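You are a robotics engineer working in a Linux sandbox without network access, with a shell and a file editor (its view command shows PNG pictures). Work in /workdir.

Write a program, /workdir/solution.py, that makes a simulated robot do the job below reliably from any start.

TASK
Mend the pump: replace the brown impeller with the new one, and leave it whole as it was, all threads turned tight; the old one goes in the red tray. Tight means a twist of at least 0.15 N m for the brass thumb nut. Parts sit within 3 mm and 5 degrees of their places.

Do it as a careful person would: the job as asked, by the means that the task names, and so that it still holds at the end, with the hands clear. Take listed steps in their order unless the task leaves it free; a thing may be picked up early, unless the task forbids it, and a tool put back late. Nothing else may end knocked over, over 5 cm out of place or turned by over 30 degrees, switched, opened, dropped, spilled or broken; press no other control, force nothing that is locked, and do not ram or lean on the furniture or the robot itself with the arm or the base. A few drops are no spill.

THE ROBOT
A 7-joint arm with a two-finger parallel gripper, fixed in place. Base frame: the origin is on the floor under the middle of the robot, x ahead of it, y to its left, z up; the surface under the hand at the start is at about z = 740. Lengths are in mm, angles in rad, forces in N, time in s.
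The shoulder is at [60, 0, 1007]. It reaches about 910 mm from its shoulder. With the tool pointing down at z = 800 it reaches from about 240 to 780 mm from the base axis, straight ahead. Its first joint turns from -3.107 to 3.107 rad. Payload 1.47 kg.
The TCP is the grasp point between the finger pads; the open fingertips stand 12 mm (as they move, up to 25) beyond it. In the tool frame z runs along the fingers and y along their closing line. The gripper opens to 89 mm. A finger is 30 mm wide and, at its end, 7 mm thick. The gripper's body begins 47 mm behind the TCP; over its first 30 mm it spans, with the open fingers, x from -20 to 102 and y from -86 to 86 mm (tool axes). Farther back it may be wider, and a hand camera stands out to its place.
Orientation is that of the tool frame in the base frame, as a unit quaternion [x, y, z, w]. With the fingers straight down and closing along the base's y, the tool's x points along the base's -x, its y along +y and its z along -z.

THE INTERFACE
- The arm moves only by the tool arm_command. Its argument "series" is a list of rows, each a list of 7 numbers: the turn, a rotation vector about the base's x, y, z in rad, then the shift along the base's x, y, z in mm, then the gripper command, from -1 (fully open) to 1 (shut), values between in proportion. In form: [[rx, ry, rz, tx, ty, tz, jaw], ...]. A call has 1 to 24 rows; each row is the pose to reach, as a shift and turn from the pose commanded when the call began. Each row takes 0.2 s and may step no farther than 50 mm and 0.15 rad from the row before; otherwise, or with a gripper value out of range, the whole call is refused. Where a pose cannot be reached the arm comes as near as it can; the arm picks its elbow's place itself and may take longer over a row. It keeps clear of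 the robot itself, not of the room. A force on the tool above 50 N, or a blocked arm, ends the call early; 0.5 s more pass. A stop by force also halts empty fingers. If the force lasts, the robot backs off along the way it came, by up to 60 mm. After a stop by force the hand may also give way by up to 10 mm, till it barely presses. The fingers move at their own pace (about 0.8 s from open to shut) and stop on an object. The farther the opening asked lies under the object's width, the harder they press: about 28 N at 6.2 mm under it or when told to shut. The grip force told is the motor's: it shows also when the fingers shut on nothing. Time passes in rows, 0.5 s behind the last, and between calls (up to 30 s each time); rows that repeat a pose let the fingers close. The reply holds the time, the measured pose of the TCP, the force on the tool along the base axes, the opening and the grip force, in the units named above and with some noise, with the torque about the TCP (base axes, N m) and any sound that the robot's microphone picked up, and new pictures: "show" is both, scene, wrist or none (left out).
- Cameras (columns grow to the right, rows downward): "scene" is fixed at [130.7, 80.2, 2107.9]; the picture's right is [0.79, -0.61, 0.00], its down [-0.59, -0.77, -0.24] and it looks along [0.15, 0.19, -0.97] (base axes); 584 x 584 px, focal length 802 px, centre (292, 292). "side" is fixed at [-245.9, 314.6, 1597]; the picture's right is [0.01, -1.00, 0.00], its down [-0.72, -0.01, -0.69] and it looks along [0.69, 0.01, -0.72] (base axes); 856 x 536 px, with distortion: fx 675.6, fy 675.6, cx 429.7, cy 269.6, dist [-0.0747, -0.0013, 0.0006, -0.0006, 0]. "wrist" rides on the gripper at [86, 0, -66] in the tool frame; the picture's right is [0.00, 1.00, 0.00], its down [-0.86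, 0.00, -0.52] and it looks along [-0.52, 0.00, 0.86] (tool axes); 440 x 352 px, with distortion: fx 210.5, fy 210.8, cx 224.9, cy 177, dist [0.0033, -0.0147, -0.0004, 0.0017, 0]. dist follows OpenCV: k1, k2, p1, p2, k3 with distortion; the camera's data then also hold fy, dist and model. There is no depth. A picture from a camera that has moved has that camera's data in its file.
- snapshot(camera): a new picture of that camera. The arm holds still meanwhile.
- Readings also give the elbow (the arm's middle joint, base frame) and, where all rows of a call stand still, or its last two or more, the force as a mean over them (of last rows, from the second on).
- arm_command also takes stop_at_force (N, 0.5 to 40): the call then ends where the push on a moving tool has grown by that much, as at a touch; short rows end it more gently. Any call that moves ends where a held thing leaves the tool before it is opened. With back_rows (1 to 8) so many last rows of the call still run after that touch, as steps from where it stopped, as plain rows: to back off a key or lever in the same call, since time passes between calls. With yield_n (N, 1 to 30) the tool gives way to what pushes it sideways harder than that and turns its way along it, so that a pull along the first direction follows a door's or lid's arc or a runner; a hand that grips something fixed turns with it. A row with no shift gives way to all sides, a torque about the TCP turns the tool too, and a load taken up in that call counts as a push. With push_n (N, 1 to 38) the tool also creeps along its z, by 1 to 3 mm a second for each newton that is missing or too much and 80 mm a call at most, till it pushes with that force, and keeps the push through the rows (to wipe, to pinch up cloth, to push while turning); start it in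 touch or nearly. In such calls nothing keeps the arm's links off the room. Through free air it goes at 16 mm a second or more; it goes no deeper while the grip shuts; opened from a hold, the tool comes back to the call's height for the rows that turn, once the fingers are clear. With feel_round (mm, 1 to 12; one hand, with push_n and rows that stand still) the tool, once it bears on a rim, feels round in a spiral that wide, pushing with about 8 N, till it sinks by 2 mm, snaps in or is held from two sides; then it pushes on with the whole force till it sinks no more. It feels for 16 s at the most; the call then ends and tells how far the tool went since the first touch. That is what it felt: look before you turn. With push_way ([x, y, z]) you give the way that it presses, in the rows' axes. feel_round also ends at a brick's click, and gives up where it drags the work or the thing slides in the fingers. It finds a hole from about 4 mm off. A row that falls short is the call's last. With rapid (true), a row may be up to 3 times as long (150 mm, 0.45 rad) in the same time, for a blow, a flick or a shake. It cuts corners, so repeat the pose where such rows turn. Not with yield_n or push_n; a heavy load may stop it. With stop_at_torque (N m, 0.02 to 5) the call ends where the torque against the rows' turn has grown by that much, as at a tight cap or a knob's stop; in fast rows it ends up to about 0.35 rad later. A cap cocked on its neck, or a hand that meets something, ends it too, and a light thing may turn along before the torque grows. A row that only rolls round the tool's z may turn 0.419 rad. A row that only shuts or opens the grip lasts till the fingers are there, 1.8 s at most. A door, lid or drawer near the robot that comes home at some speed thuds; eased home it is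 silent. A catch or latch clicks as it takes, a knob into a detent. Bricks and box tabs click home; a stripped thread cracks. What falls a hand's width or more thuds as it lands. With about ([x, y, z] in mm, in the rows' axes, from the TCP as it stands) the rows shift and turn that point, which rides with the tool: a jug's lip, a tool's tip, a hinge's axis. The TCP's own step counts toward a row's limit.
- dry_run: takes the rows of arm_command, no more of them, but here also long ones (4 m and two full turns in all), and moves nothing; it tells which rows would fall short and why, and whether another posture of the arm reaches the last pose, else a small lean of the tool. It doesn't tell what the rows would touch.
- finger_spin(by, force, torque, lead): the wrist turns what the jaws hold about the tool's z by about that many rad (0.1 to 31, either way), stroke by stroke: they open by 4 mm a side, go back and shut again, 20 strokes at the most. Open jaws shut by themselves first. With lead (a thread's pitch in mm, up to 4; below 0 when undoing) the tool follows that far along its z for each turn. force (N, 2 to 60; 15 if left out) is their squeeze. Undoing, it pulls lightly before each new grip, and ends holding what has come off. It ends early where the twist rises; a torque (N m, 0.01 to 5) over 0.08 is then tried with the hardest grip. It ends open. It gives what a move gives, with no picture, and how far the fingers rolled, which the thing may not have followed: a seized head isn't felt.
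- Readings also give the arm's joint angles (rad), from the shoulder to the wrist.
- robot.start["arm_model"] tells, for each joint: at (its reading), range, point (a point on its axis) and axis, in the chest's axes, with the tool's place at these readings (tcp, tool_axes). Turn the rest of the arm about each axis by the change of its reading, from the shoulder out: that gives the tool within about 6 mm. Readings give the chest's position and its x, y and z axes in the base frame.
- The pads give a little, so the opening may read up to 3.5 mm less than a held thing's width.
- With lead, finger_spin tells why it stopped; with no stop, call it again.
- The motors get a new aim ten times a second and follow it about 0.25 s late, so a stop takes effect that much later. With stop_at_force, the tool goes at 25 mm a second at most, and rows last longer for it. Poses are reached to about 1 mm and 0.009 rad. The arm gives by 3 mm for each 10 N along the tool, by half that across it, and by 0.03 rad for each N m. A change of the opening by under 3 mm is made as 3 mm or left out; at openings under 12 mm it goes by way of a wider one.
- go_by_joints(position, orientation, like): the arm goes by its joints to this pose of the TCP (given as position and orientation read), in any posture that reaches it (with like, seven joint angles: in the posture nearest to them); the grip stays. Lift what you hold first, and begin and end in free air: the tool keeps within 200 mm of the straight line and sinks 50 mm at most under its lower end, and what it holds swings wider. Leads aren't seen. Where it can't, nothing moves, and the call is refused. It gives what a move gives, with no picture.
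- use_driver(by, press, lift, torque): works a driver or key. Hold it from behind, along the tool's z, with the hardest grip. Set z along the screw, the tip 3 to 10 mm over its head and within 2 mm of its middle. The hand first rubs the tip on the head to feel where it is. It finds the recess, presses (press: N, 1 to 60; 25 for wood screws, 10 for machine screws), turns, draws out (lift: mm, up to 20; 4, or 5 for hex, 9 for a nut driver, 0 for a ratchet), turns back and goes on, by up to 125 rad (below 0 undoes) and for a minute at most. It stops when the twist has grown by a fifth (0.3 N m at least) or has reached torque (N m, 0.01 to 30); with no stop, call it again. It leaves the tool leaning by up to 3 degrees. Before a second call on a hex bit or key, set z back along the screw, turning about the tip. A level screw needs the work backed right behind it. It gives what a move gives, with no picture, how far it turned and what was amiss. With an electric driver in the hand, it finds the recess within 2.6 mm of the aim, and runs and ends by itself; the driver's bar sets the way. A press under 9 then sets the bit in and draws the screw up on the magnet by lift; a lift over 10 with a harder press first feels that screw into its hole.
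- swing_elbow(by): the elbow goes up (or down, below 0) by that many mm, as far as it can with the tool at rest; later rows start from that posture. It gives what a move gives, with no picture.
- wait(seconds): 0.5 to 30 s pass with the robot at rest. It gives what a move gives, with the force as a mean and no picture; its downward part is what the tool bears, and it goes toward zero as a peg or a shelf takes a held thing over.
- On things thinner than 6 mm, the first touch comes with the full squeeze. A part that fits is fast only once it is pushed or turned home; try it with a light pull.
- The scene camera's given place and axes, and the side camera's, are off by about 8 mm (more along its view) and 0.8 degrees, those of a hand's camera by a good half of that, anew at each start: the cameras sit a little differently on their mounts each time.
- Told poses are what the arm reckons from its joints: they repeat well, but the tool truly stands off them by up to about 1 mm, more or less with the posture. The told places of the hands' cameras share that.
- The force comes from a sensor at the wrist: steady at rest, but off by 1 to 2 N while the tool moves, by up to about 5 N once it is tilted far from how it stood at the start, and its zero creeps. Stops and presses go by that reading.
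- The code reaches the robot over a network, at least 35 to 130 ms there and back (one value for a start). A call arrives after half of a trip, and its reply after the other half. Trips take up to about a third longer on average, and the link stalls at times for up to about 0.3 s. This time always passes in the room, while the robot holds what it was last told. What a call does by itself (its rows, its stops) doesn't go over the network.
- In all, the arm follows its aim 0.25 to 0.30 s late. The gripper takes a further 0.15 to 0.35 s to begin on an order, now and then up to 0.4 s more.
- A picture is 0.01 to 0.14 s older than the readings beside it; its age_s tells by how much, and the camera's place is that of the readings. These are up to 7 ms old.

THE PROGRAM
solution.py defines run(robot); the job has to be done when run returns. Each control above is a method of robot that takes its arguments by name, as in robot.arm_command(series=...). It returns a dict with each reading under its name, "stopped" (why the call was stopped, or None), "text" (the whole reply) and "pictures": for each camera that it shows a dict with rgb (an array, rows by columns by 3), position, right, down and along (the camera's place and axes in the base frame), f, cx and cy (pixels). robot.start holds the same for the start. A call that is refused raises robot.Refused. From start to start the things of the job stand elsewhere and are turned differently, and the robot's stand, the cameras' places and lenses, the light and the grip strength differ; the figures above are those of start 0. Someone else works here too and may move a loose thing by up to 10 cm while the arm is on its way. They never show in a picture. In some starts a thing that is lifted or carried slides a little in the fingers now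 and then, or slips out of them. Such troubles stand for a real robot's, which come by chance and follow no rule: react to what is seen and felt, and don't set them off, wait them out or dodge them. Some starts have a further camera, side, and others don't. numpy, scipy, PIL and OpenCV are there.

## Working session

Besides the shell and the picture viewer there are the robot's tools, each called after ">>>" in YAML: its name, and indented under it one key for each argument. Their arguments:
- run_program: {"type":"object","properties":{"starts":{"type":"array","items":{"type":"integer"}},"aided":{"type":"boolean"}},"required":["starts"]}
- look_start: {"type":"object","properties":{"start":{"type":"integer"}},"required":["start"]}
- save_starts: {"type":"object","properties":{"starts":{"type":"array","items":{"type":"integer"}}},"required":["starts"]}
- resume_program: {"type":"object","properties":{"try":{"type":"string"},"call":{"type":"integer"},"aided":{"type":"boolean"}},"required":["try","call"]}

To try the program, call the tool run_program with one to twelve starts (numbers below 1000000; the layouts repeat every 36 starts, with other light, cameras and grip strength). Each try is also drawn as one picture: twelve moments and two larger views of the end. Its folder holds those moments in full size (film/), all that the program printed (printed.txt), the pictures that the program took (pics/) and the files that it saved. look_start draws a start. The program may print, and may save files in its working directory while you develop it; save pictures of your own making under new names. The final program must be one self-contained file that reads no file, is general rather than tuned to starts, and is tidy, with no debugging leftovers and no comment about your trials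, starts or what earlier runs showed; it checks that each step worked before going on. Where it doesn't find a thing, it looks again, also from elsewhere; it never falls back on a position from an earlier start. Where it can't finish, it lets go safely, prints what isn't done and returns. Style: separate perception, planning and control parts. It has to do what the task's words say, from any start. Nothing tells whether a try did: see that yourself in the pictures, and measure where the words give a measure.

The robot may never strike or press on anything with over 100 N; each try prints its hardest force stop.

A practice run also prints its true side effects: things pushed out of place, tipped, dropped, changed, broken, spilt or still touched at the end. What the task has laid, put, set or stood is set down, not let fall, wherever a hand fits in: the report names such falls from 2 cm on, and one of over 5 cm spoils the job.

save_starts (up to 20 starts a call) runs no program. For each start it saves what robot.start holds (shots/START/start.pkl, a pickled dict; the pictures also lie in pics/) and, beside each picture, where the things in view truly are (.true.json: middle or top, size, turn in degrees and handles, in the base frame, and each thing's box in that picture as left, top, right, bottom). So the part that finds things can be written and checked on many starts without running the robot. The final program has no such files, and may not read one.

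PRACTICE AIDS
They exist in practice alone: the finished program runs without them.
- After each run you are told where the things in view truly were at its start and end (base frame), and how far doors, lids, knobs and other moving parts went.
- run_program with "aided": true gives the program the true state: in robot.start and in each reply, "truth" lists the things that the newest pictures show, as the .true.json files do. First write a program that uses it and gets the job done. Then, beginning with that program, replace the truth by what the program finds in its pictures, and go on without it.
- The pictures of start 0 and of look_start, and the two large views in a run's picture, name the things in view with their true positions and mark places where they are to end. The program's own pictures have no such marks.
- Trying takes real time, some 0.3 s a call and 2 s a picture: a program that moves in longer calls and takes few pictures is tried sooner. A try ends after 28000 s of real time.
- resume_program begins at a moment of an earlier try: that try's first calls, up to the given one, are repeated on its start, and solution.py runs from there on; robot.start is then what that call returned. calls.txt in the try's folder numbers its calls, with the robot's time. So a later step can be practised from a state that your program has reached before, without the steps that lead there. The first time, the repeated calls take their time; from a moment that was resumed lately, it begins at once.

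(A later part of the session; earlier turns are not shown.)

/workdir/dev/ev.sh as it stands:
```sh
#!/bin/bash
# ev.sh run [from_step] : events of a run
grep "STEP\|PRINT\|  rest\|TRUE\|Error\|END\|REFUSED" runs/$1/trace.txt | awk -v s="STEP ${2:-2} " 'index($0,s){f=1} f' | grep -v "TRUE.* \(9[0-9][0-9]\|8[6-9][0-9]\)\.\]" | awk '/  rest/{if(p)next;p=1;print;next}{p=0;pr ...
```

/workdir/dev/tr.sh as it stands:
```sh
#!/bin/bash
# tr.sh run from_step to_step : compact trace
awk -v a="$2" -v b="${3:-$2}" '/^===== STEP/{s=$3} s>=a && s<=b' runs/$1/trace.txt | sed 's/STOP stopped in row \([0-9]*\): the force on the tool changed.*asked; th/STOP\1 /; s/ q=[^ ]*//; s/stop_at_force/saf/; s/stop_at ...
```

```bash
cd /workdir; for s in 5 15 19; do echo "#### $s"; dev/ev.sh 027_start$s | awk '{gsub(/\|PRINT [A-Za-z][0-9]: the [a-z ]* is not to be seen\./,"|NS"); print}' | cut -c1-900; done
```

```text
#### 5

STEP 2 i0  36  | TRUE new impeller [561. 174. 755.] 141.0 0 | rest t0 [560.6 175.1 739.4] yaw=-39.6 tilt=0.5 e=0.7 c=0.8 sh=0.8 S=0.7 E=28
STEP 3 I0  87  | TRUE new impeller [623. 227. 755.] 179.0 0 | rest t0 [622.1 228.0 739.4] yaw=-61.3 tilt=0.5 e=0.8 c=0.7 sh=0.8 S=0.6 E=24
STEP 4 s0  104  | TRUE black strainer [ 73. 628. 756.] -87.0 0 | rest t0 [ 73.1 627.2 738.7] yaw=-87.2 tilt=1.1 e=0.8 c=0.9 sh=0.7 S=0.8 E=45 |PRINT s0: the hand met something on its way. |PRINT s0: the part slipped out of the fingers. | TRUE black strainer [ 4. 554. 756.] 74.0 180 | rest t180 [ 4.4 553.2 740.1] yaw=-87.2 tilt=0.4 e=0.9 c=0.9 sh=0.9 S=0.8 E=84 |PRINT s0: the part slipped out of the fingers. | TRUE black strainer [160. 743. 756.] 179.0 180 | rest t180 [159.7 743.0 740.0] yaw=-46.2 tilt=0.6 e=0.9 c=0.9 sh=0.9 S=0.8 E=85 | TRUE black strainer [ 83. 629. 766.] -87.0 90 | rest t90 [ 82.5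 626.8 740.1] yaw=2.8 tilt=4.1 e=0.7 c=1.0 sh=0.8 S=0.7 E=46 |PRINT s0: the hand met something on its way. | TRUE black strainer [657. 47. 756.] -103.0 0 | rest t0 [655.9 47.4 738.7] yaw=-61.6 tilt=1.5 e=0.8 c=1.0 sh=0.7 S=0.8 E=42 | TRUE black strainer [650. 55. 756.] 154.0 0 | rest t0 [649.0
STEP 5 S0  324  | TRUE black strainer [650. 88. 756.] -135.0 180 | rest t180 [649.1 88.9 739.9] yaw=-149.0 tilt=0.3 e=0.9 c=1.0 sh=0.9 S=0.9 E=97 | TRUE black strainer [658. 47. 766.] -147.0 90 | rest t90 [658.3 48.8 739.8] yaw=-57.1 tilt=2.7 e=0.8 c=0.9 sh=0.8 S=0.8 E=45 |PRINT S0: the part slipped out of the fingers. | TRUE black strainer [565. 64. 766.] -75.0 90 | rest t90 [564.4 65.8 739.8] yaw=-165.1 tilt=3.2 e=0.7 c=1.0 sh=1.1 S=0.7 E=58 | TRUE black strainer [661. 87. 756.] -22.0 0 | rest t0 [660.1 87.0 738.5] yaw=-113.9 tilt=1.6 e=0.8 c=1.0 sh=0.7 S=0.8 E=40
STEP 6 n0  433  | TRUE brass thumb nut [110. 577. 747.] 125.0 0 | rest t0 [110.3 576.5 739.6] yaw=-45.1 tilt=0.6 e=1.0 c=1.0 sh=0.8 S=1.0 E=42
STEP 7 N0  491  | TRUE brass thumb nut [143. 611. 747.] 116.0 0 | rest t0 [143.1 611. 739.7] yaw=-44.5 tilt=0.6 e=0.9 c=1.0 sh=0.8 S=0.9 E=41
STEP 8 i1  508  |PRINT drop 0
STEP 9 I1  523  | TRUE new impeller [324. 319. 761.] 86.0 131 | rest t131 [324.1 318.7 743.3] yaw=-133.8 tilt=2.9 e=0.9 c=0.9 sh=0.8 S=0.9 E=49 |PRINT I1: the arm fell short of a pose. |PRINT I1: the arm fell short of a pose. |REFUSED go_by_joints recover.settle.straighten it found no way there; nothing moved {'position': [518.3, 181.5, 995.3285 |PRINT I1: the arm fell short of a pose. | TRUE new impeller [642. -66. 755.] -90.0 0 | rest t131 [493.8 3.8 732.9] yaw=-161.2 tilt=0.1 e=0.2 c=0.9 sh=0.8 S=0.2 E=-39 |PRINT I1: the new impeller is not where it was. | rest t0 [641.1 -64.6 739.2] yaw=29.7 tilt=0.8 e=0.8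 c=0.8 sh=0.8 S=0.7 E=35
STEP 10 s1  614  |PRINT drop 2
STEP 11 S1  629  | TRUE black strainer [207. 375. 22.] 115.0 0 |NS |NS |NS |NS |NS |NS |NS |NS |NS |NS |PRINT Not done: S1; n1; N1; i2; I2; s2; S2; n2; N2
STEP 99 draw the hand clear  866  |END 869 real 2774s 288 MB
#### 15

STEP 2 i0  36  | TRUE new impeller [655. 221. 755.] 137.0 0 | rest t0 [654.0 220.8 739.6] yaw=16.4 tilt=0.5 e=0.8 c=0.7 sh=0.8 S=0.7 E=34
STEP 3 I0  87  | TRUE new impeller [635. 368. 755.] -81.0 131 | rest t131 [633.8 367.8 737.0] yaw=-42.0 tilt=3.3 e=0.7 c=0.7 sh=1.0 S=0.6 E=15 | TRUE new impeller [645. 228. 755.] -51.0 0 | rest t0 [644.5 227.5 740.1] yaw=129.3 tilt=0.4 e=0.8 c=0.7 sh=0.8 S=0.7 E=36
STEP 4 s0  150  | TRUE black strainer [703. 173. 756.] 11.0 0 | TRUE black strainer [637. 115. 756.] 10.0 0 | rest t90 [678.7 157.0 737.0] yaw=-33.9 tilt=0.1 e=0.1 c=0.3 sh=0.6 S=0.1 E=-59 |PRINT s0: the strainer is not where it was. | rest t0 [636.2 113.8 739.2] yaw=11.0 tilt=1.1 e=0.8 c=1.0 sh=0.7 S=0.8 E=43 | TRUE black strainer [703. 181. 756.] 67.0 0 | rest t0 [701.6 180.4 739.3] yaw=67.8 tilt=0.8 e=0.8 c=1.0 sh=0.7 S=0.8 E=43
STEP 5 S0  253  | TRUE black strainer [708. 210. 766.] 10.0 90 | rest t90 [708.3 210.5 740.0] yaw=-80.2 tilt=2.9 e=0.7 c=0.9 sh=0.8 S=0.6 E=29 | TRUE black strainer [705. 185. 756.] -145.0 0 | rest t0 [703.8 184.3 739.2 ] yaw=103.9 tilt=0.6 e=0.8 c=1.0 sh=0.7 S=0.8 E=42
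STEP 6 n0  303  | TRUE brass thumb nut [543. 229. 747.] -131.0 0 | rest t0 [542.5 228.3 740.0] yaw=-128.1 tilt=0.3 e=1.0 c=1.0 sh=0.8 S=1.0 E=42
STEP 7 N0  360  | rest t180 [615.5 203.6 740.9 ] yaw=-127.9 tilt=0.9 e=0.8 c=1.0 sh=0.9 S=0.8 E=42 | TRUE brass thumb nut [553. 216. 752.] 56.0 90 | rest t90 [552.4 216.1 740.5] yaw=-34.8 tilt=0.2 e=0.7 c=0.9 sh=0.6 S=0.6 E=19 | TRUE brass thumb nut [571. 204. 747.] 108.0 0 | rest t0 [570.5 203.4 740.4] yaw=-39.5 tilt=0.2 e=0.9 c=1.0 sh=0.8 S=0.9 E=41
STEP 8 i1  458  |PRINT drop 0
STEP 9 I1  473  | TRUE new impeller [475. 466. 770.] -44.0 21 | rest t0 [469.6 468.9 755.3] yaw=136.1 tilt=19.6 e=0.8 c=0.9 sh=0.9 S=0.7 E=49 | TRUE new impeller [529. 238. 755.] -33.0 0 | rest t0 [528.1 237.7 740.2] yaw=146.5 tilt=0.4 e=0.8 c=0.8 sh=0.8 S=0.7 E=41
STEP 10 s1  522  |PRINT drop 1
STEP 11 S1  537  | TRUE black strainer [371. 501. 762.] -149.0 0 | rest t0 [370.3 500.2 745.6] yaw=103.9 tilt=0.6 e=0.8 c=1.0 sh=0.7 S=0.8 E=41 | TRUE black strainer [693. 176. 756.] -67.0 0 | rest t0 [691.6 174.7 739. ] yaw=-174.0 tilt=0.8 e=0.8 c=1.0 sh=0.7 S=0.8 E=40
STEP 12 n1  587  |PRINT drop 4 |PRINT n1: the arm fell short of a pose. |PRINT drop 0
STEP 13 N1  609  | TRUE brass thumb nut [484. 453. 758.] -142.0 90 | rest t90 [483.4 452.7 745.8] yaw=-51.5 tilt=1.2 e=0.7 c=0.9 sh=0.6 S=0.7 E=22 |PRINT N1: there is no room to put the thumb nut down. | TRUE brass thumb nut [901. 522. 752.] -130.0 90 | TRUE black strainer [698. 160. 756.] -70.0 0 |NS |NS |NS |NS |NS |NS |NS |NS |NS |PRINT Not done: N1; i2; I2; s2; S2; n2; N2
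STEP 99 draw the hand clear  876  |END 879 real 2779s 294 MB
#### 19

STEP 2 i0  36  | TRUE new impeller [565. 207. 755.] -87.0 0 | rest t0 [564.7 206.1 739.7] yaw=-27.0 tilt=0.1 e=0.8 c=0.8 sh=0.8 S=0.7 E=35
STEP 3 I0  87  | TRUE new impeller [639. 284. 755.] -58.0 0 | rest t0 [638.9 282.9 739.7] yaw=2.2 tilt=0.2 e=0.8 c=0.8 sh=0.8 S=0.7 E=32
STEP 4 s0  104  | TRUE black strainer [622. 113. 756.] -142.0 0 | TRUE black strainer [640. 45. 756.] -149.0 0 | rest t0 [641.2 94.9 740.4] yaw=-142.0 tilt=1.7 e=0.1 c=0.1 sh=0.6 S=0.0 E=-58 |PRINT s0: the strainer is not where it was. | rest t0 [639.9 44.6 739.2 ] yaw=-142.0 tilt=0.4 e=0.8 c=1.0 sh=0.7 S=0.8 E=45 | TRUE black strainer [637. 102. 756.] 114.0 0 | rest t0 [636.6 100.8 739.0] yaw=120.1 tilt=1.5 e=0.8 c=1.0 sh=0.7 S=0.8 E=42
STEP 5 S0  206  | TRUE black strainer [643. 237. 766.] -131.0 90 | rest t90 [643.3 236.8 740.4] yaw=-40.6 tilt=2.1 e=0.7 c=0.9 sh=0.8 S=0.7 E=31 | TRUE black strainer [620. 124. 756.] -141.0 0 | rest t0 [619.6 123.3 739.0] yaw=-24.9 tilt=0.4 e=0.8 c=1.0 sh=0.7 S=0.8 E=42
STEP 6 n0  254  | TRUE brass thumb nut [ 93. 642. 747.] 89.0 0 | rest t0 [ 92.1 641.6 740.0] yaw=-88.9 tilt=0.5 e=0.9 c=1.0 sh=0.8 S=0.9 E=40
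STEP 7 N0  312  | TRUE brass thumb nut [132. 646. 747.] 89.0 0 | rest t0 [131.8 645.6 739.6] yaw=-88.7 tilt=0.3 e=0.9 c=1.0 sh=0.8 S=0.9 E=35
STEP 8 i1  329  |PRINT drop 1
STEP 9 I1  344  | TRUE new impeller [292. 434. 761.] -45.0 0 | rest t0 [291.2 432.9 745.1] yaw=15.2 tilt=0.4 e=0.8 c=1.0 sh=0.9 S=0.8 E=53 | TRUE new impeller [ 69. 638. 755.] 94.0 0 | rest t0 [ 68.1 637.0 739.8] yaw=153.9 tilt=0.3 e=0.8 c=0.9 sh=0.8 S=0.8 E=49
STEP 10 s1  393  |PRINT drop 4
STEP 11 S1  409  | TRUE black strainer [288. 588. 762.] -142.0 0 | rest t0 [287.5 587.3 745.4] yaw=-24.9 tilt=1.0 e=0.7 c=0.9 sh=0.6 S=0.7 E=21 | TRUE black strainer [573. 204. 756.] 142.0 0 | rest t0 [572.6 203.1 738.8] yaw=-100.1 tilt=1.1 e=0.8 c=1.0 sh=0.7 S=0.8 E=46
STEP 12 n1  458  |PRINT drop 3
STEP 13 N1  473  | TRUE brass thumb nut [548. 410. 757.] 95.0 0 | rest t0 [547.2 409.1 750.3] yaw=-77.4 tilt=0.5 e=0.9 c=1.0 sh=0.8 S=0.9 E=42
STEP 14 i2  488  |PRINT drop 1
STEP 15 I2  503  | rest t0 [291.2 432.4 745.0] yaw=140.4 tilt=0.4 e=0.8 c=1.0 sh=0.9 S=0.8 E=50 | TRUE new impeller [ 81. 638. 755.] -143.0 0 | rest t0 [ 81.0 637.2 739.8 ] yaw=-83.0 tilt=0.5 e=0.8 c=0.9 sh=0.8 S=0.7 E=45
STEP 16 s2  552  |PRINT drop 3
STEP 17 S2  567  | TRUE black strainer [547. 409. 766.] 145.0 0 |NS |NS |NS |NS |NS |NS |NS |NS |NS |NS |PRINT Not done: S2; n2; N2
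STEP 99 draw the hand clear  804  |END 807 real 2676s 288 MB
```

```bash
cd /workdir && for s in 1 9 26; do echo "#### $s"; dev/ev.sh 027_start$s | awk '{gsub(/\|PRINT [A-Za-z][0-9]: the [a-z ]* is not to be seen\./,"|NS"); print}' | cut -c1-1500; done
```

```text
#### 1

STEP 2 i0  36  | TRUE new impeller [472. 277. 755.] -16.0 0 | rest t0 [472.9 276.4 740.2] yaw=-16.2 tilt=0.1 e=0.8 c=0.7 sh=0.8 S=0.7 E=32
STEP 3 I0  87  | TRUE new impeller [500. 359. 755.] -7.0 0 | rest t0 [501.2 358.7 740.3 ] yaw=-7.2 tilt=0.4 e=0.8 c=0.6 sh=0.8 S=0.6 E=24
STEP 4 s0  104  | TRUE black strainer [492. 206. 756.] -105.0 0 | rest t0 [492.7 205.1 739.7] yaw=-104.7 tilt=0.6 e=0.8 c=1.0 sh=0.7 S=0.8 E=43
STEP 5 S0  152  | TRUE black strainer [570. 188. 756.] -102.0 0 | rest t0 [571.0 186.9 739.6] yaw=-105.7 tilt=0.3 e=0.8 c=1.0 sh=0.7 S=0.8 E=41
STEP 6 n0  167  | TRUE brass thumb nut [420. 225. 747.] -177.0 0 | rest t0 [421.6 224.9 740.4] yaw=5.0 tilt=0.2 e=0.9 c=1.0 sh=0.8 S=0.9 E=41
STEP 7 N0  224  | TRUE brass thumb nut [408. 278. 752.] -149.0 90 | rest t90 [409.4 278.5 741.2] yaw=120.5 tilt=1.5 e=0.7 c=0.9 sh=0.6 S=0.7 E=20 | TRUE brass thumb nut [452. 185. 747.] 16.0 0 | rest t0 [452.8 184.7 740.5] yaw=-57.6 tilt=0.1 e=1.0 c=1.0 sh=0.8 S=1.0 E=42
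STEP 8 i1  275  |PRINT drop 2
STEP 9 I1  290  | TRUE new impeller [-393. 755. 21.] -17.0 131 | rest t131 [141.5 712.6 741.9] yaw=-45.1 tilt=1.7 e=0.4 c=0.5 sh=0.9 S=0.3 E=-33 |PRINT I1: the new impeller is not where it was. | rest t180 [-13.9 515.8 743.6] yaw=44.8 tilt=2.5 e=0.3 c=0.8 sh=1.0 S=0.2 E=-35 |PRINT I1: the new impeller is not where it was. | rest t131 [398.5 110.4 740.0] yaw=65.8 tilt=3.9 e=0.3 c=0.9 sh=0.9 S=0.3 E=-31 |PRINT I1: the new impeller is not where it was. | rest t180 [488.4 545.6 744.3] yaw=-153.1 tilt=0.1 e=0.2 c=0.3 sh=1.0 S=0.1 E=-49 |PRINT I1: the new impeller is not where it was. | rest t180 [339.4 136.0 743.5] yaw=89.4 tilt=4.9 e=0.4 c=0.9 sh=1.0 S=0.4 E=-12 |PRINT I1: the fingers closed to 42.0 mm, not on the part. | rest t180 [457.8 571.3 737.9] yaw=-141.7 tilt=1.2 e=0.2 c=0.5 sh=1.0 S=0.2 E=-45 |PRINT I1: the new impeller is not where it was. | rest t180 [612.2 601.2 743.7] yaw=-166.9 tilt=0.9 e=0.1 c=0.8 sh=0.9 S=0.1 E=-49 |PRINT I1: the new impeller is not where it was. | rest t131 [391.5 100.9 738.5 ] yaw=-145.0 tilt=0.6 e=0.3 c=0.8 sh=0.8 S=0.2 E=-33 |PRINT I1: the new impeller is not where it was. | rest t131 [-139.7 619.0 750.6] yaw=35.6 tilt=2.0 e=0.4 c=0.8 sh=0.8 S=0.3 E=-22 |PRINT I1: the new impeller is not where it was. | rest t180 [226.0 266.3 726.3] yaw=44.9 tilt=3.7 e=0.3 c=0.8 sh=1.0 S=0.3 E=-29 |PRINT I1: the new impeller is not where it was. |PRINT Not done: I1; s1; S1; n1; N1; i2; I2; s2; S2; n2; N2
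STEP 99 draw the hand clear  585  |END 588 real 2144s 269 MB
#### 9

STEP 2 i0  36  |PRINT i0: the part slipped out of the fingers. | TRUE new impeller [560. 261. 755.] -145.0 0 | rest t0 [560.1 262.4 740.4] yaw=-24.8 tilt=0.5 e=0.8 c=0.7 sh=0.8 S=0.7 E=30 | TRUE new impeller [555. 249. 755.] -144.0 0 | rest t0 [554.8 250.2 740.2] yaw=-24.1 tilt=0.3 e=0.8 c=0.7 sh=0.8 S=0.6 E=26
STEP 3 I0  120  | TRUE new impeller [572. 335. 755.] -135.0 0 | rest t0 [572.3 336.2 739.8] yaw=-15.2 tilt=0.1 e=0.8 c=0.7 sh=0.8 S=0.7 E=28
STEP 4 s0  137  | TRUE black strainer [546. 163. 756.] -112.0 0 | rest t0 [546.4 163.6 739.1] yaw=-111.8 tilt=0.4 e=0.8 c=1.0 sh=0.7 S=0.8 E=38 |PRINT s0: the part slipped out of the fingers. | TRUE black strainer [562. 147. 766.] -113.0 90 | rest t90 [562.3 147.8 739.8] yaw=157.5 tilt=0.7 e=0.8 c=1.0 sh=1.0 S=0.8 E=61 | TRUE black strainer [520. 186. 756.] -3.0 0 | rest t0 [519.9 187.3 739.1 ] yaw=-39.3 tilt=0.7 e=0.8 c=1.0 sh=0.7 S=0.8 E=41 | TRUE black strainer [510. 203. 756.] -87.0 0 | rest t0 [510.6 203.5 739.2] yaw=-123.3 tilt=0.8 e=0.8 c=1.0 sh=0.7 S=0.8 E=43
STEP 5 S0  286  | rest t180 [468.8 246.3 740.7] yaw=-129.9 tilt=0.2 e=0.9 c=1.0 sh=0.9 S=0.9 E=89 | TRUE black strainer [556. 167. 766.] -111.0 90 | rest t90 [557.5 169.9 740.2] yaw=-20.6 tilt=4.0 e=0.7 c=0.9 sh=0.7 S=0.7 E=26 | TRUE black strainer [551. 161. 756.] -33.0 0 | rest t0 [550.6 161.5 739.1] yaw=-17.0 tilt=1.1 e=0.8 c=1.0 sh=0.7 S=0.8 E=43
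STEP 6 n0  367  | TRUE brass thumb nut [451. 250. 747.] 83.0 0 | rest t0 [451.5 251.6 740.2] yaw=-97.3 tilt=0.3 e=0.9 c=1.0 sh=0.8 S=0.9 E=36
STEP 7 N0  424  | TRUE brass thumb nut [534. 219. 747.] 36.0 180 | rest t180 [534.4 220.5 741.1 ] yaw=-97.0 tilt=0.7 e=0.8 c=0.9 sh=0.9 S=0.8 E=39 | TRUE brass thumb nut [692. 206. 752.] 28.0 90 | rest t90 [692.4 207. 740.7] yaw=-62.0 tilt=0.6 e=0.7 c=0.9 sh=0.6 S=0.6 E=16 | TRUE brass thumb nut [471. 248. 747.] 38.0 0 | rest t0 [471.8 248.4 740.2] yaw=-7.7 tilt=0.2 e=0.9 c=1.0 sh=0.8 S=0.9 E=40
STEP 8 i1  516  |PRINT drop 2
STEP 9 I1  531  | TRUE new impeller [ 66. 378. 21.] 60.0 131 | rest t180 [290.8 262.2 712.3] yaw=46.5 tilt=0.7 e=0.2 c=0.8 sh=1.0 S=0.2 E=-39 |PRINT I1: the new impeller is not where it was. |PRINT I1: the new impeller is not where it was. | rest t131 [275.9 282.3 698.5] yaw=44.0 tilt=4.0 e=0.4 c=0.9 sh=1.1 S=0.4 E=-20 |PRINT I1: the fingers met something on their way to the new impeller. |NS |NS |NS |NS |PRINT I1: the new impeller is not where it was. | rest t180 [264.6 278.0 715.7] yaw=45.5 tilt=2.6 e=0.3 c=0.9 sh=1.0 S=0.3 E=-31 |PRINT I1: the new impeller is not where it was. |NS |PRINT Not done: I1; s1; S1; n1; N1; i2; I2; s2; S2; n2; N2
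STEP 99 draw the hand clear  803  |END 806 real 2896s 299 MB
#### 26

STEP 2 i0  36  | TRUE new impeller [633. 269. 755.] -159.0 0 | rest t0 [633.3 268.6 739.3] yaw=20.9 tilt=0.1 e=0.8 c=0.7 sh=0.8 S=0.7 E=32
STEP 3 I0  87  | TRUE new impeller [610. 337. 755.] -168.0 0 | rest t0 [610.2 337.2 739.7] yaw=11.9 tilt=0.3 e=0.8 c=0.7 sh=0.8 S=0.7 E=31
STEP 4 s0  104  | TRUE black strainer [589. 225. 756.] -107.0 0 | rest t0 [589.4 225.2 738.6] yaw=-107.1 tilt=0.8 e=0.8 c=1.0 sh=0.7 S=0.8 E=47
STEP 5 S0  153  | TRUE black strainer [556. 242. 756.] -120.0 180 | rest t180 [556.1 242.2 740.1] yaw=-107.5 tilt=0.2 e=0.9 c=1.0 sh=0.9 S=0.9 E=97 | TRUE black strainer [602. 215. 766.] -108.0 90 | rest t90 [603.0 216.5 740.4] yaw=-17.8 tilt=3.6 e=0.7 c=0.9 sh=0.7 S=0.7 E=28 | TRUE black strainer [606. 217. 756.] -56.0 0 | rest t0 [606.1 217.0 738.5] yaw=-14.2 tilt=0.5 e=0.8 c=1.0 sh=0.7 S=0.8 E=45
STEP 6 n0  234  | TRUE blue cooler pump [391. 593. 814.] -45.0 0 |PRINT n0: there is no room to put the thumb nut down. | TRUE brass thumb nut [542. 293. 747.] 80.0 0 | rest t0 [542.4 293.5 739.6] yaw=-99.0 tilt=0.3 e=1.0 c=1.0 sh=0.8 S=1.0 E=42
STEP 7 N0  357  | TRUE brass thumb nut [580. 242. 751.] 116.0 90 | rest t90 [579.4 241.8 738.9] yaw=-156.9 tilt=2.2 e=0.7 c=0.9 sh=0.5 S=0.7 E=19 |PRINT N0: the hand met something on its way. | rest t90 [579.7 241.2 738.7] yaw=-156.0 tilt=2.5 e=0.7 c=0.9 sh=0.5 S=0.7 E=17 |PRINT N0: the fingers met something on their way to the thumb nut. | TRUE black strainer [614. 212. 756.] -55.0 0 | rest t90 [580.3 241.6 740.0] yaw=-154.2 tilt=2.3 e=0.7 c=0.9 sh=0.6 S=0.7 E=26 |PRINT N0: the fingers met something on their way to the thumb nut. | rest t90 [580.1 241.4 739.9] yaw=-154.2 tilt=2.2 e=0.8 c=0.9 sh=0.7 S=0.7 E=32 |PRINT N0: the fingers met something on their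 way to the thumb nut. | rest t90 [580.2 241.2 739.4] yaw=-154.8 tilt=2.1 e=0.7 c=0.9 sh=0.7 S=0.7 E=23 |PRINT N0: the fingers met something on their way to the thumb nut. | TRUE black strainer [620. 210. 756.] -53.0 0 | rest t90 [580.1 241.2 739.4] yaw=-154.7 tilt=1.9 e=0.7 c=0.9 sh=0.7 S=0.7 E=26 | TRUE brass thumb nut [524. 294. 747.] 156.0 0 | rest t0 [524.8 294.0 739.6] yaw=171.4 tilt=0.2 e=1.0 c=1.0 sh=0.8 S=1.0 E=41
STEP 8 i1  595  |PRINT drop 4 |PRINT i1: the arm fell short of a pose. |PRINT drop 1
STEP 9 I1  617  | TRUE new impeller [322. 525. 761.] -158.0 0 | rest t0 [322.5 524.7 744. ] yaw=21.9 tilt=0.4 e=0.7 c=0.9 sh=0.8 S=0.7 E=36 | TRUE new impeller [665. 312. 755.] -71.0 0 | rest t0 [665.6 312.2 739.5] yaw=108.9 tilt=0.3 e=0.8 c=0.7 sh=0.8 S=0.7 E=27
STEP 10 s1  667  |PRINT drop 0
STEP 11 S1  682  | TRUE black strainer [520. 345. 765.] -113.0 25 | rest t0 [517.9 341.9 740.7] yaw=128.5 tilt=7.8 e=0.4 c=1.0 sh=0.7 S=0.4 E=-18 |PRINT S1: the strainer is not where it was. |NS | rest t0 [517.4 344.8 745.5] yaw=128.3 tilt=10.8 e=0.4 c=1.0 sh=0.7 S=0.4 E=-21 |PRINT S1: the strainer is not where it was. | rest t90 [421.6 564.0 754.1] yaw=121.9 tilt=0.0 e=0.5 c=1.0 sh=0.3 S=0.5 E=-2 |PRINT S1: the hand met something on its way. | rest t0 [517.4 346.0 747.8] yaw=-45.7 tilt=11.2 e=0.4 c=1.0 sh=0.7 S=0.4 E=-15 |PRINT S1: the fingers closed to 53.6 mm, not on the part. | rest t0 [518.3 349.0 747.9] yaw=-46.0 tilt=19.5 e=0.7 c=1.0 sh=0.7 S=0.7 E=21 | TRUE black strainer [674. 262. 762.] 32.0 14 | rest t0 [673.1 265.2 744.3] yaw=102.8 tilt=10.7 e=0.7 c=1.0 sh=0.7 S=0.7 E=21 | TRUE black strainer [681. 247. 756.] -153.0 0 | rest t0 [681.1 247.2 738.5] yaw=-85.7 tilt=0.5 e=0.8 c=1.0 sh=0.7 S=0.8 E=44
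STEP 12 n1  898  |PRINT drop 3 |PRINT n1: the arm fell short of a pose. |PRINT drop 2
STEP 13 N1  920  | TRUE brass thumb nut [332. 505. 753.] -155.0 180 | rest t180 [333.1 504.8 746.0] yaw=171.6 tilt=0.6 e=0.8 c=1.0 sh=0.9 S=0.8 E=45 |PRINT N1: there is no room to put the thumb nut down. | TRUE brass thumb nut [665. 248. 779.] 25.0 180 |NS |PRINT N1: the thumb nut is not where it was. |NS |NS |PRINT N1: the thumb nut is not where it was. |NS |NS |PRINT N1: the thumb nut is not where it was. |NS |PRINT Not done: N1; i2; I2; s2; S2; n2; N2
STEP 99 draw the hand clear  1151  |END 1154 real 3465s 344 MB
```

```bash
cd /workdir && W=170 dev/tr.sh 027_start15 13 | grep -v "locate\|PIC\|spot" | head -60
```

```text
===== STEP 13 N1 after call 609 real 2108s
610 examine.open t=1597.2 n=1 p=[456.5,481.6,976.7] r=44.7 F=[0.5,-0.3,-0.8] Tz=0.0 g=69.6/0.0 m[0.64,-0.33,-0.74]
611 travel.move t=1599.9 n=10 p=[463.6,469.2,936.4] r=119.6 F=[0.2,-0.3,-0.8] Tz=0.01 g=69.6/0.1 
 TRUE brass thumb nut [484. 453. 758.] -142.0 90
613 travel.move t=1602.5 n=9 p=[387.2,396.6,937.2] r=50.3 F=[0.9,-0.5,-0.8] Tz=0.0 g=69.6/0.0 
615 travel.move t=1605.2 n=9 p=[442.3,486.0,936.0] r=-18.1 F=[0.6,-0.6,-0.9] Tz=0.0 g=69.6/0.1 
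 fit refit t0 [483.69 449.78 741.44] yaw=40.5 tilt=1.2 e=0.56 c=0.79 sh=0.83 S=0.49 d [ 0.33 -1.22 -3.28]
 fit refit t0 [483.43 449.57 740.83] yaw=40.5 tilt=1.5 e=0.54 c=0.83 sh=0.83 S=0.49 d [ 0.43 -1.25 -2.56]
 fit refit t0 [483.41 449.72 740.83] yaw=40.5 tilt=1.5 e=0.57 c=0.81 sh=0.83 S=0.50 d [ 0.26 -0.68 -1.08]
 fit refit t0 [486.94 448.69 736.94] yaw=40.5 tilt=1.4 e=0.48 c=0.63 sh=0.83 S=0.37 d [-0.32 -1.15 -2.27]
 fit refit t0 [483.4 449.54 740.65] yaw=40.5 tilt=1.5 e=0.55 c=0.83 sh=0.83 S=0.49 d [-0.47 0.08 -0.62]
 fit refit t52 [481.91 449.73 741.35] yaw=50.4 tilt=0.3 e=0.54 c=0.63 sh=0.97 S=0.42 d [-0.11 -0.25 -1.69]
 fit refit t52 [484.68 451.16 744.1 ] yaw=-175.0 tilt=0.4 e=0.51 c=0.52 sh=0.97 S=0.36 d [-0.14 -0.2 -0.51]
 fit refit t52 [484.75 451.06 743.24] yaw=-177.9 tilt=0.4 e=0.50 c=0.56 sh=0.96 S=0.37 d [-0.18 -0.22 -1.2 ]
 fit refit t52 [481.79 450.78 734.22] yaw=-56.2 tilt=1.6 e=0.48 c=0.56 sh=1.01 S=0.36 d [-0.04 -0.64 -3.3 ]
 fit refit t52 [481.7 450.16 736.89] yaw=-5.2 tilt=0.1 e=0.50 c=0.66 sh=0.99 S=0.39 d [-0.16 -0.19 -1.71]
 fit refit t90 [486.32 447.79 745.29] yaw=125.1 tilt=0.7 e=0.52 c=0.45 sh=0.70 S=0.35 d [-0.07 -0.12 0.44]
 fit refit t90 [483.48 451.81 746.3 ] yaw=-54.8 tilt=0.9 e=0.65 c=0.83 sh=0.72 S=0.59 d [ 0.11 -0.21 0.31]
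 fit refit t90 [483.48 451.81 746.29] yaw=-54.7 tilt=0.9 e=0.65 c=0.83 sh=0.72 S=0.58 d [ 0.13 -0.21 0.21]
 fit refit t90 [482.84 451.72 753.37] yaw=124.1 tilt=1.3 e=0.52 c=0.68 sh=0.70 S=0.42 d [-0.31 0.08 5.81]
 fit refit t180 [483.45 450.71 748.54] yaw=40.5 tilt=0.6 e=0.53 c=0.80 sh=0.95 S=0.46 d [-0.52 0.37 1.37]
 fit refit t180 [483.22 449.82 736.62] yaw=40.5 tilt=2.6 e=0.53 c=0.77 sh=0.95 S=0.45 d [ 0.47 -1.22 -1.61]
 fit refit t180 [483.52 450.76 748.14] yaw=40.5 tilt=1.2 e=0.52 c=0.80 sh=0.94 S=0.46 d [-1.43 0.26 2.22]
 fit refit t180 [483.38 450.82 748.25] yaw=40.5 tilt=1.0 e=0.53 c=0.80 sh=0.95 S=0.46 d [-0.24 0.99 3.41]
 fit refit t180 [483.4 450.86 748.3 ] yaw=40.5 tilt=0.9 e=0.53 c=0.80 sh=0.95 S=0.46 d [-0.25 0.86 2.87]
617 travel.move t=1613.3 n=8 p=[165.3,642.6,997.0] r=5.5 F=[0.9,0.2,-0.5] Tz=0.01 g=69.6/0.1 
619 travel.move t=1614.7 n=3 p=[270.3,585.5,996.1] r=-17.1 F=[0.3,-0.3,-0.8] Tz=0.01 g=69.6/0.1 
621 travel.move t=1617.0 n=8 p=[393.1,554.7,996.7] r=40.1 F=[0.6,-0.1,-0.2] Tz=0.01 g=69.6/0.0 
623 travel.move t=1619.8 n=9 p=[492.2,430.3,996.6] r=109.0 F=[0.4,-0.5,-0.8] Tz=0.0 g=69.6/0.2 
625 travel.move t=1621.8 n=5 p=[591.1,401.8,996.9] r=143.1 F=[0.2,-0.2,-0.9] Tz=0.01 g=69.6/0.2 
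627 travel.move t=1624.0 n=7 p=[633.3,316.4,997.3] r=91.5 F=[0.5,-0.4,-0.8] Tz=0.01 g=69.6/0.0 
629 travel.move t=1625.4 n=3 p=[684.6,212.7,995.9] r=74.3 F=[0.5,0.2,-0.9] Tz=0.0 g=69.6/0.0 
 fit refit t0 [483.42 449.92 739.87] yaw=-45.3 tilt=1.5 e=0.53 c=0.80 sh=0.83 S=0.47 d [-0.63 -0.39 -2.34]
 fit refit t0 [481.98 454.66 752.69] yaw=-45.3 tilt=0.7 e=0.51 c=0.75 sh=0.82 S=0.43 d [-0.17 0.72 5.07]
 fit refit t0 [483.3 449.74 737.35] yaw=-45.3 tilt=1.5 e=0.51 c=0.81 sh=0.84 S=0.45 d [-0.78 -0.11 -4.19]
 fit refit t0 [483.49 449.99 740.32] yaw=-45.3 tilt=1.8 e=0.52 c=0.79 sh=0.84 S=0.46 d [-0.7 0.15 -1.57]
 fit refit t0 [483.05 450.4 736.93] yaw=-45.3 tilt=2.5 e=0.56 c=0.77 sh=0.83 S=0.49 d [ 1.69 -4.07 -6.99]
 fit refit t0 [483.48 449.98 740.33] yaw=-45.3 tilt=1.8 e=0.53 c=0.79 sh=0.84 S=0.46 d [ 0.05 -0.72 -1.99]
 fit refit t52 [481.96 448.16 735.82] yaw=45.5 tilt=3.5 e=0.49 c=0.62 sh=0.97 S=0.38 d [ 0.05 -2.24 -6.01]
 fit refit t52 [485.08 449.19 737.2 ] yaw=-175.2 tilt=0.1 e=0.48 c=0.59 sh=0.98 S=0.36 d [-0.38 -1.28 -5.6 ]
 fit refit t52 [485.19 449.22 736.83] yaw=-175.1 tilt=0.2 e=0.48 c=0.59 sh=0.98 S=0.36 d [-0.11 -0.27 -3.79]
 fit refit t52 [482.52 451.05 732.14] yaw=-53.3 tilt=3.5 e=0.43 c=0.66 sh=1.02 S=0.34 d [ 0.99 -0.8 -6.55]
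 fit refit t52 [481.14 450.89 741.41] yaw=18.7 tilt=1.0 e=0.47 c=0.59 sh=0.88 S=0.36 d [ 0.73 -0.69 -3.06]
 fit refit t90 [483.57 451.98 746.77] yaw=-54.2 tilt=1.3 e=0.62 c=0.85 sh=0.72 S=0.56 d [ 0.2 -0.34 0.23]
 fit refit t90 [486.67 448.83 742.15] yaw=-178.4 tilt=1.2 e=0.41 c=0.65 sh=0.74 S=0.32 d [ 0.46 -1.57 -1.33]
 fit refit t90 [483.57 451.96 746.76] yaw=-54.1 tilt=1.4 e=0.62 c=0.84 sh=0.72 S=0.56 d [ 0.23 -0.35 0.21]
 fit refit t90 [483.58 451.95 746.76] yaw=-54.2 tilt=1.4 e=0.62 c=0.84 sh=0.72 S=0.56 d [ 0.17 -0.38 0.37]
 fit refit t90 [484.74 450.33 747.64] yaw=125.5 tilt=4.6 e=0.53 c=0.51 sh=0.75 S=0.37 d [-1.25 2.02 1.75]
 fit refit t90 [483.58 451.95 746.78] yaw=-54.2 tilt=1.4 e=0.62 c=0.85 sh=0.72 S=0.57 d [ 0.24 -0.35 0.26]
 fit refit t90 [483.48 451.97 751.18] yaw=114.9 tilt=0.3 e=0.46 c=0.74 sh=0.70 S=0.39 d [0.46 0.62 6.42]
 fit refit t180 [483.64 450.99 748.11] yaw=-45.2 tilt=3.2 e=0.56 c=0.83 sh=0.95 S=0.50 d [-0.63 0.7 2.45]
 fit refit t180 [483.67 450.9 747.95] yaw=-45.2 tilt=3.1 e=0.56 c=0.84 sh=0.95 S=0.51 d [-1.38 1.84 3.79]
 fit refit t180 [483.64 450.35 738.2 ] yaw=-45.2 tilt=3.3 e=0.53 c=0.80 sh=0.95 S=0.46 d [ 0.55 -0.53 0.2 ]
 fit refit t180 [483.61 450.93 748.09] yaw=-45.2 tilt=3.1 e=0.56 c=0.83 sh=0.95 S=0.50 d [-0.22 1.29 3.6 ]
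 fit refit t180 [483.51 450.97 748.37] yaw=-45.2 tilt=3.2 e=0.57 c=0.83 sh=0.95 S=0.51 d [-0.82 2.3 1.79]
631 travel.move t=1643.1 n=8 p=[441.1,409.2,936.4] r=44.7 F=[0.7,-0.8,-0.8] Tz=0.01 g=69.6/0.1 
633 travel.move t=1646.1 n=10 p=[483.9,452.9,936.6] r=-27.7 F=[0.3,-0.3,-1.0] Tz=0.0 g=69.6/0.1 
634 travel.move t=1650.7 n=17 p=[483.6,452.2,838.8] r=-27.7 F=[0.7,-0.4,-1.0] Tz=0.0 g=69.6/0.1 {saf: 12} 
636 travel.move t=1656.2 n=24 p=[484.0,452.2,936.8] r=131.7 F=[0.4,-0.4,-1.0] Tz=0.0 g=69.6/0.0 
637 travel.move t=1657.5 n=3 p=[483.3,452.1,937.0] r=156.0 F=[0.2,-0.3,-1.1] Tz=0.0 g=69.6/0.1 
```

```bash
cd /workdir && W=190 dev/tr.sh 027_start5 9 | grep -v "locate\|PIC\|spot" | sed -n 8,62p
```

```text
 fit refit t131 [339.18 322.83 745.49] yaw=-28.1 tilt=3.3 e=0.40 c=0.98 sh=0.93 S=0.40 d [-0.4 1.34 1.44]
 fit refit t131 [165.44 330.58 746.62] yaw=21.0 tilt=0.5 e=0.38 c=0.94 sh=1.18 S=0.36 d [ 3.75 -0.6 5.36]
 fit refit t131 [174.62 320.39 743.5 ] yaw=15.3 tilt=1.8 e=0.36 c=0.99 sh=1.18 S=0.36 d [ 1.6 -0.1 1.18]
 fit refit t131 [180. 324.32 743.63] yaw=31.1 tilt=0.9 e=0.36 c=0.96 sh=1.16 S=0.36 d [-0.95 -0.13 1.37]
 fit refit t131 [348.96 169.39 729.38] yaw=45.2 tilt=8.9 e=0.53 c=0.97 sh=0.97 S=0.52 d [-3.82 -6.65 -9.27]
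 fit refit t131 [335.45 186.3 732.75] yaw=45.0 tilt=3.1 e=0.42 c=1.00 sh=1.16 S=0.42 d [-0.48 -6.42 -6.03]
 fit refit t180 [330.67 326.37 738.53] yaw=-45.4 tilt=1.1 e=0.56 c=0.99 sh=1.02 S=0.56 d [-0.52 -0.48 -0.32]
 fit refit t180 [330.67 326.37 738.51] yaw=-45.4 tilt=1.1 e=0.56 c=0.99 sh=1.02 S=0.56 d [-0.5 -0.42 0.04]
 fit refit t180 [330.67 326.37 738.55] yaw=-45.4 tilt=1.1 e=0.56 c=0.99 sh=1.02 S=0.56 d [-0.53 -0.49 -0.47]
 fit refit t180 [385.17 433.63 756.05] yaw=-45.0 tilt=0.5 e=0.33 c=0.50 sh=0.63 S=0.23 d [-0.27 4.46 -5.93]
 fit refit t180 [339.23 399.1 741.41] yaw=-45.0 tilt=1.0 e=0.38 c=0.46 sh=0.56 S=0.26 d [ -0.77 1.39 -16.52]
531 travel.move t=1349.8 n=8 p=[281.5,277.3,936.6] r=45.4 F=[0.5,0.3,0.2] Tz=-0.02 g=69.9/0.0 stops so far: 2
533 travel.move t=1351.4 n=5 p=[324.1,319.7,936.2] r=10.3 F=[0.6,0.2,-0.2] Tz=-0.02 g=69.9/0.0 stops so far: 2
534 travel.move t=1356.5 n=19 p=[324.2,319.6,824.5] r=10.3 F=[0.5,0.1,0.1] Tz=-0.02 g=69.9/0.1 {saf: 12} stops so far: 2
536 travel.move t=1361.1 n=19 p=[323.7,319.2,936.6] r=124.9 F=[0.7,0.1,0.1] Tz=-0.02 g=69.9/0.0 stops so far: 2
537 travel.move t=1366.2 n=19 p=[323.9,319.2,823.9] r=124.9 F=[0.6,0.3,0.1] Tz=-0.02 g=69.9/0.1 {saf: 12} stops so far: 2
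 fit refit t0 [323.94 322.05 745.79] yaw=-107.8 tilt=1.9 e=0.22 c=0.89 sh=0.92 S=0.21 d [-4.31 0.2 1.91]
 fit refit t0 [304.63 309.85 741.28] yaw=-143.9 tilt=2.2 e=0.15 c=0.63 sh=0.92 S=0.11 d [-0.37 -1.02 -1.03]
 fit refit t0 [301.64 320.64 744.69] yaw=-114.1 tilt=0.7 e=0.18 c=0.61 sh=0.94 S=0.14 d [0.96 0.02 0.72]
 fit refit t0 [301.29 320.75 744.39] yaw=-106.4 tilt=0.3 e=0.19 c=0.61 sh=0.94 S=0.15 d [0.87 0.2 0.67]
 fit refit t131 [324.12 318.7 743.38] yaw=-133.9 tilt=2.9 e=0.95 c=0.95 sh=0.87 S=0.92 d [ 0.74 -0.06 -1.83]
 fit refit t131 [323.63 317.8 744.14] yaw=49.8 tilt=1.7 e=0.19 c=0.75 sh=1.08 S=0.16 d [ 0.25 -0.97 -1.07]
 fit refit t131 [324.12 318.71 743.38] yaw=-133.8 tilt=2.9 e=0.95 c=0.95 sh=0.87 S=0.92 d [ 0.69 -0.01 -1.77]
 fit refit t131 [323.64 317.8 744.17] yaw=50.0 tilt=1.7 e=0.19 c=0.74 sh=1.08 S=0.16 d [ 0.21 -0.92 -0.98]
 fit refit t131 [324.13 318.69 743.37] yaw=-133.9 tilt=2.9 e=0.95 c=0.95 sh=0.87 S=0.92 d [ 0.62 0.4 -0.92]
 fit refit t131 [323.53 317.86 743.96] yaw=47.8 tilt=2.5 e=0.20 c=0.75 sh=1.08 S=0.17 d [ 0.02 -0.43 -0.33]
 fit refit t131 [327.12 299.46 744.76] yaw=43.5 tilt=1.7 e=0.43 c=0.61 sh=1.11 S=0.33 d [3.24 1.93 3.77]
 fit refit t131 [326.66 290.73 744.08] yaw=-126.1 tilt=3.0 e=0.19 c=0.79 sh=0.87 S=0.16 d [ 2.78 -6.8 3.09]
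 fit refit t180 [330.68 326.7 738.66] yaw=-134.6 tilt=2.3 e=0.38 c=0.94 sh=1.02 S=0.37 d [-0.79 0.03 -1.61]
 fit refit t180 [324.97 321.1 742.35] yaw=-134.6 tilt=0.6 e=0.32 c=0.86 sh=1.02 S=0.29 d [-0.35 -0.22 -2.73]
 fit refit t180 [327.38 322.66 744.13] yaw=-134.6 tilt=3.9 e=0.28 c=0.92 sh=1.02 S=0.26 d [-6.49 1.52 1.42]
 fit refit t180 [322.48 322.93 737.27] yaw=-134.6 tilt=2.7 e=0.29 c=0.84 sh=1.02 S=0.26 d [ 0.44 0.54 -0.14]
 rest t131 [324.12 318.71 743.38] yaw=-133.8 tilt=2.9 e=0.94 c=0.93 sh=0.89 S=0.90 E=49
 rest t180 [330.68 326.7 738.66] yaw=-134.6 tilt=2.3 e=0.33 c=0.96 sh=1.03 S=0.32 E=-29
539 stand_up.open t=1369.3 n=1 p=[323.9,319.3,824.3] r=124.9 F=[0.7,0.2,0.0] Tz=-0.02 g=67.3/0.1 m[0.6,0.2,0.12] | stops so far: 2
540 travel.move t=1373.5 n=18 p=[325.8,320.4,936.5] r=46.1 tl=30.0 F=[0.7,-0.1,0.2] Tz=0.02 g=67.3/0.0 stops so far: 2
541 travel.move t=1377.8 n=16 p=[325.4,320.3,843.2] r=46.3 tl=29.9 F=[0.7,0.2,0.2] Tz=0.01 g=67.3/0.0 {saf: 12} stops so far: 2
542 grasp.move t=1380.1 n=6 p=[325.0,320.6,814.6] r=46.3 tl=29.6 F=[0.6,0.1,0.1] Tz=0.01 g=67.3/0.0 {saf: 8} stops so far: 2
543 touch.rise t=1382.8 n=11 p=[324.9,320.5,785.2] r=46.2 tl=29.3 F=[0.6,0.0,0.3] Tz=0.02 g=67.3/0.1 {saf: 5} stops so far: 2
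544 grip.open t=1384.2 n=1 p=[325.1,320.6,785.4] r=46.1 tl=29.5 F=[0.7,0.1,0.3] Tz=0.02 g=52.8/27.6 m[0.63,-0.04,0.36] | stops so far: 2
 grasped new impeller [-0.22 0. 17.25] -2.23
545 stand_up.rise t=1385.4 n=3 p=[324.9,320.3,799.7] r=46.2 tl=29.3 F=[0.9,-0.1,-0.1] Tz=0.03 g=52.8/27.8 stops so far: 2
 parking new impeller (array([545.24,167.26,783.01]),59)
546 travel.move t=1390.5 n=16 p=[522.2,182.7,958.2] r=57.5 tl=3.0 F=[0.9,-0.2,0.3] Tz=0.0 g=52.8/27.0 out of reach,approached as far as the arm can: row 16 (row 16: joint 6,7 at its end (1 i
547 travel.move t=1391.2 n=1 p=[521.7,182.8,957.5] r=57.7 tl=2.9 F=[0.5,-0.1,0.2] Tz=-0.01 g=52.8/27.0 out of reach,approached as far as the arm can: row 1 (row 1: joint 6,7 at its end (1 is
548 travel.move t=1392.0 n=1 p=[521.8,181.6,957.5] r=57.7 tl=2.9 F=[0.7,0.0,0.0] Tz=-0.02 g=52.8/27.2 out of reach,approached as far as the arm can: row 1 (row 1: joint 6,7 at its end (1 is 
549 travel.move t=1392.8 n=1 p=[522.8,180.6,956.2] r=57.7 tl=3.0 F=[0.8,0.0,0.1] Tz=-0.02 g=52.8/27.4 out of reach,approached as far as the arm can: row 1 (row 1: joint 6,7 at its end (1 is 
PRINT While trying to I1: the arm fell short of a pose.
550 settle.move t=1393.6 n=3 p=[521.0,180.3,965.2] r=57.2 tl=3.4 F=[0.4,0.2,-0.3] Tz=-0.02 g=52.8/27.4 out of reach,approached as far as the arm can: row 1 (row 1: joint 6,7 at its end (1 is
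551 settle.move t=1394.3 n=2 p=[519.6,180.5,971.8] r=57.2 tl=3.3 F=[0.7,0.3,-0.2] Tz=-0.02 g=52.8/26.9 out of reach,approached as far as the arm can: row 1 (row 1: joint 6,7 at its end (1 is
552 settle.move t=1395.1 n=2 p=[518.1,181.3,975.7] r=57.2 tl=3.4 F=[0.8,0.1,-0.1] Tz=-0.01 g=52.8/27.4 out of reach,approached as far as the arm can: row 1 (row 1: joint 6,7 at its end (1 is
553 settle.move t=1395.9 n=2 p=[518.3,181.5,977.7] r=57.2 tl=3.3 F=[0.8,0.2,-0.1] Tz=-0.02 g=52.8/27.2 out of reach,approached as far as the arm can: row 1 (row 1: joint 6,7 at its end (1 is
PRINT While trying to I1: the arm fell short of a pose.
554 settle.move t=1396.7 n=3 p=[516.5,181.2,985.5] r=56.7 tl=3.9 F=[0.6,0.0,0.0] Tz=-0.02 g=52.8/26.8 out of reach,approached as far as the arm can: row 1 (row 1: joint 6,7 at its end (1 is 
555 settle.move t=1397.4 n=1 p=[516.5,181.2,987.4] r=56.7 tl=4.0 F=[0.6,0.1,0.2] Tz=-0.02 g=52.8/27.2 out of reach,approached as far as the arm can: row 1 (row 1: joint 6,7 at its end (1 is 
```

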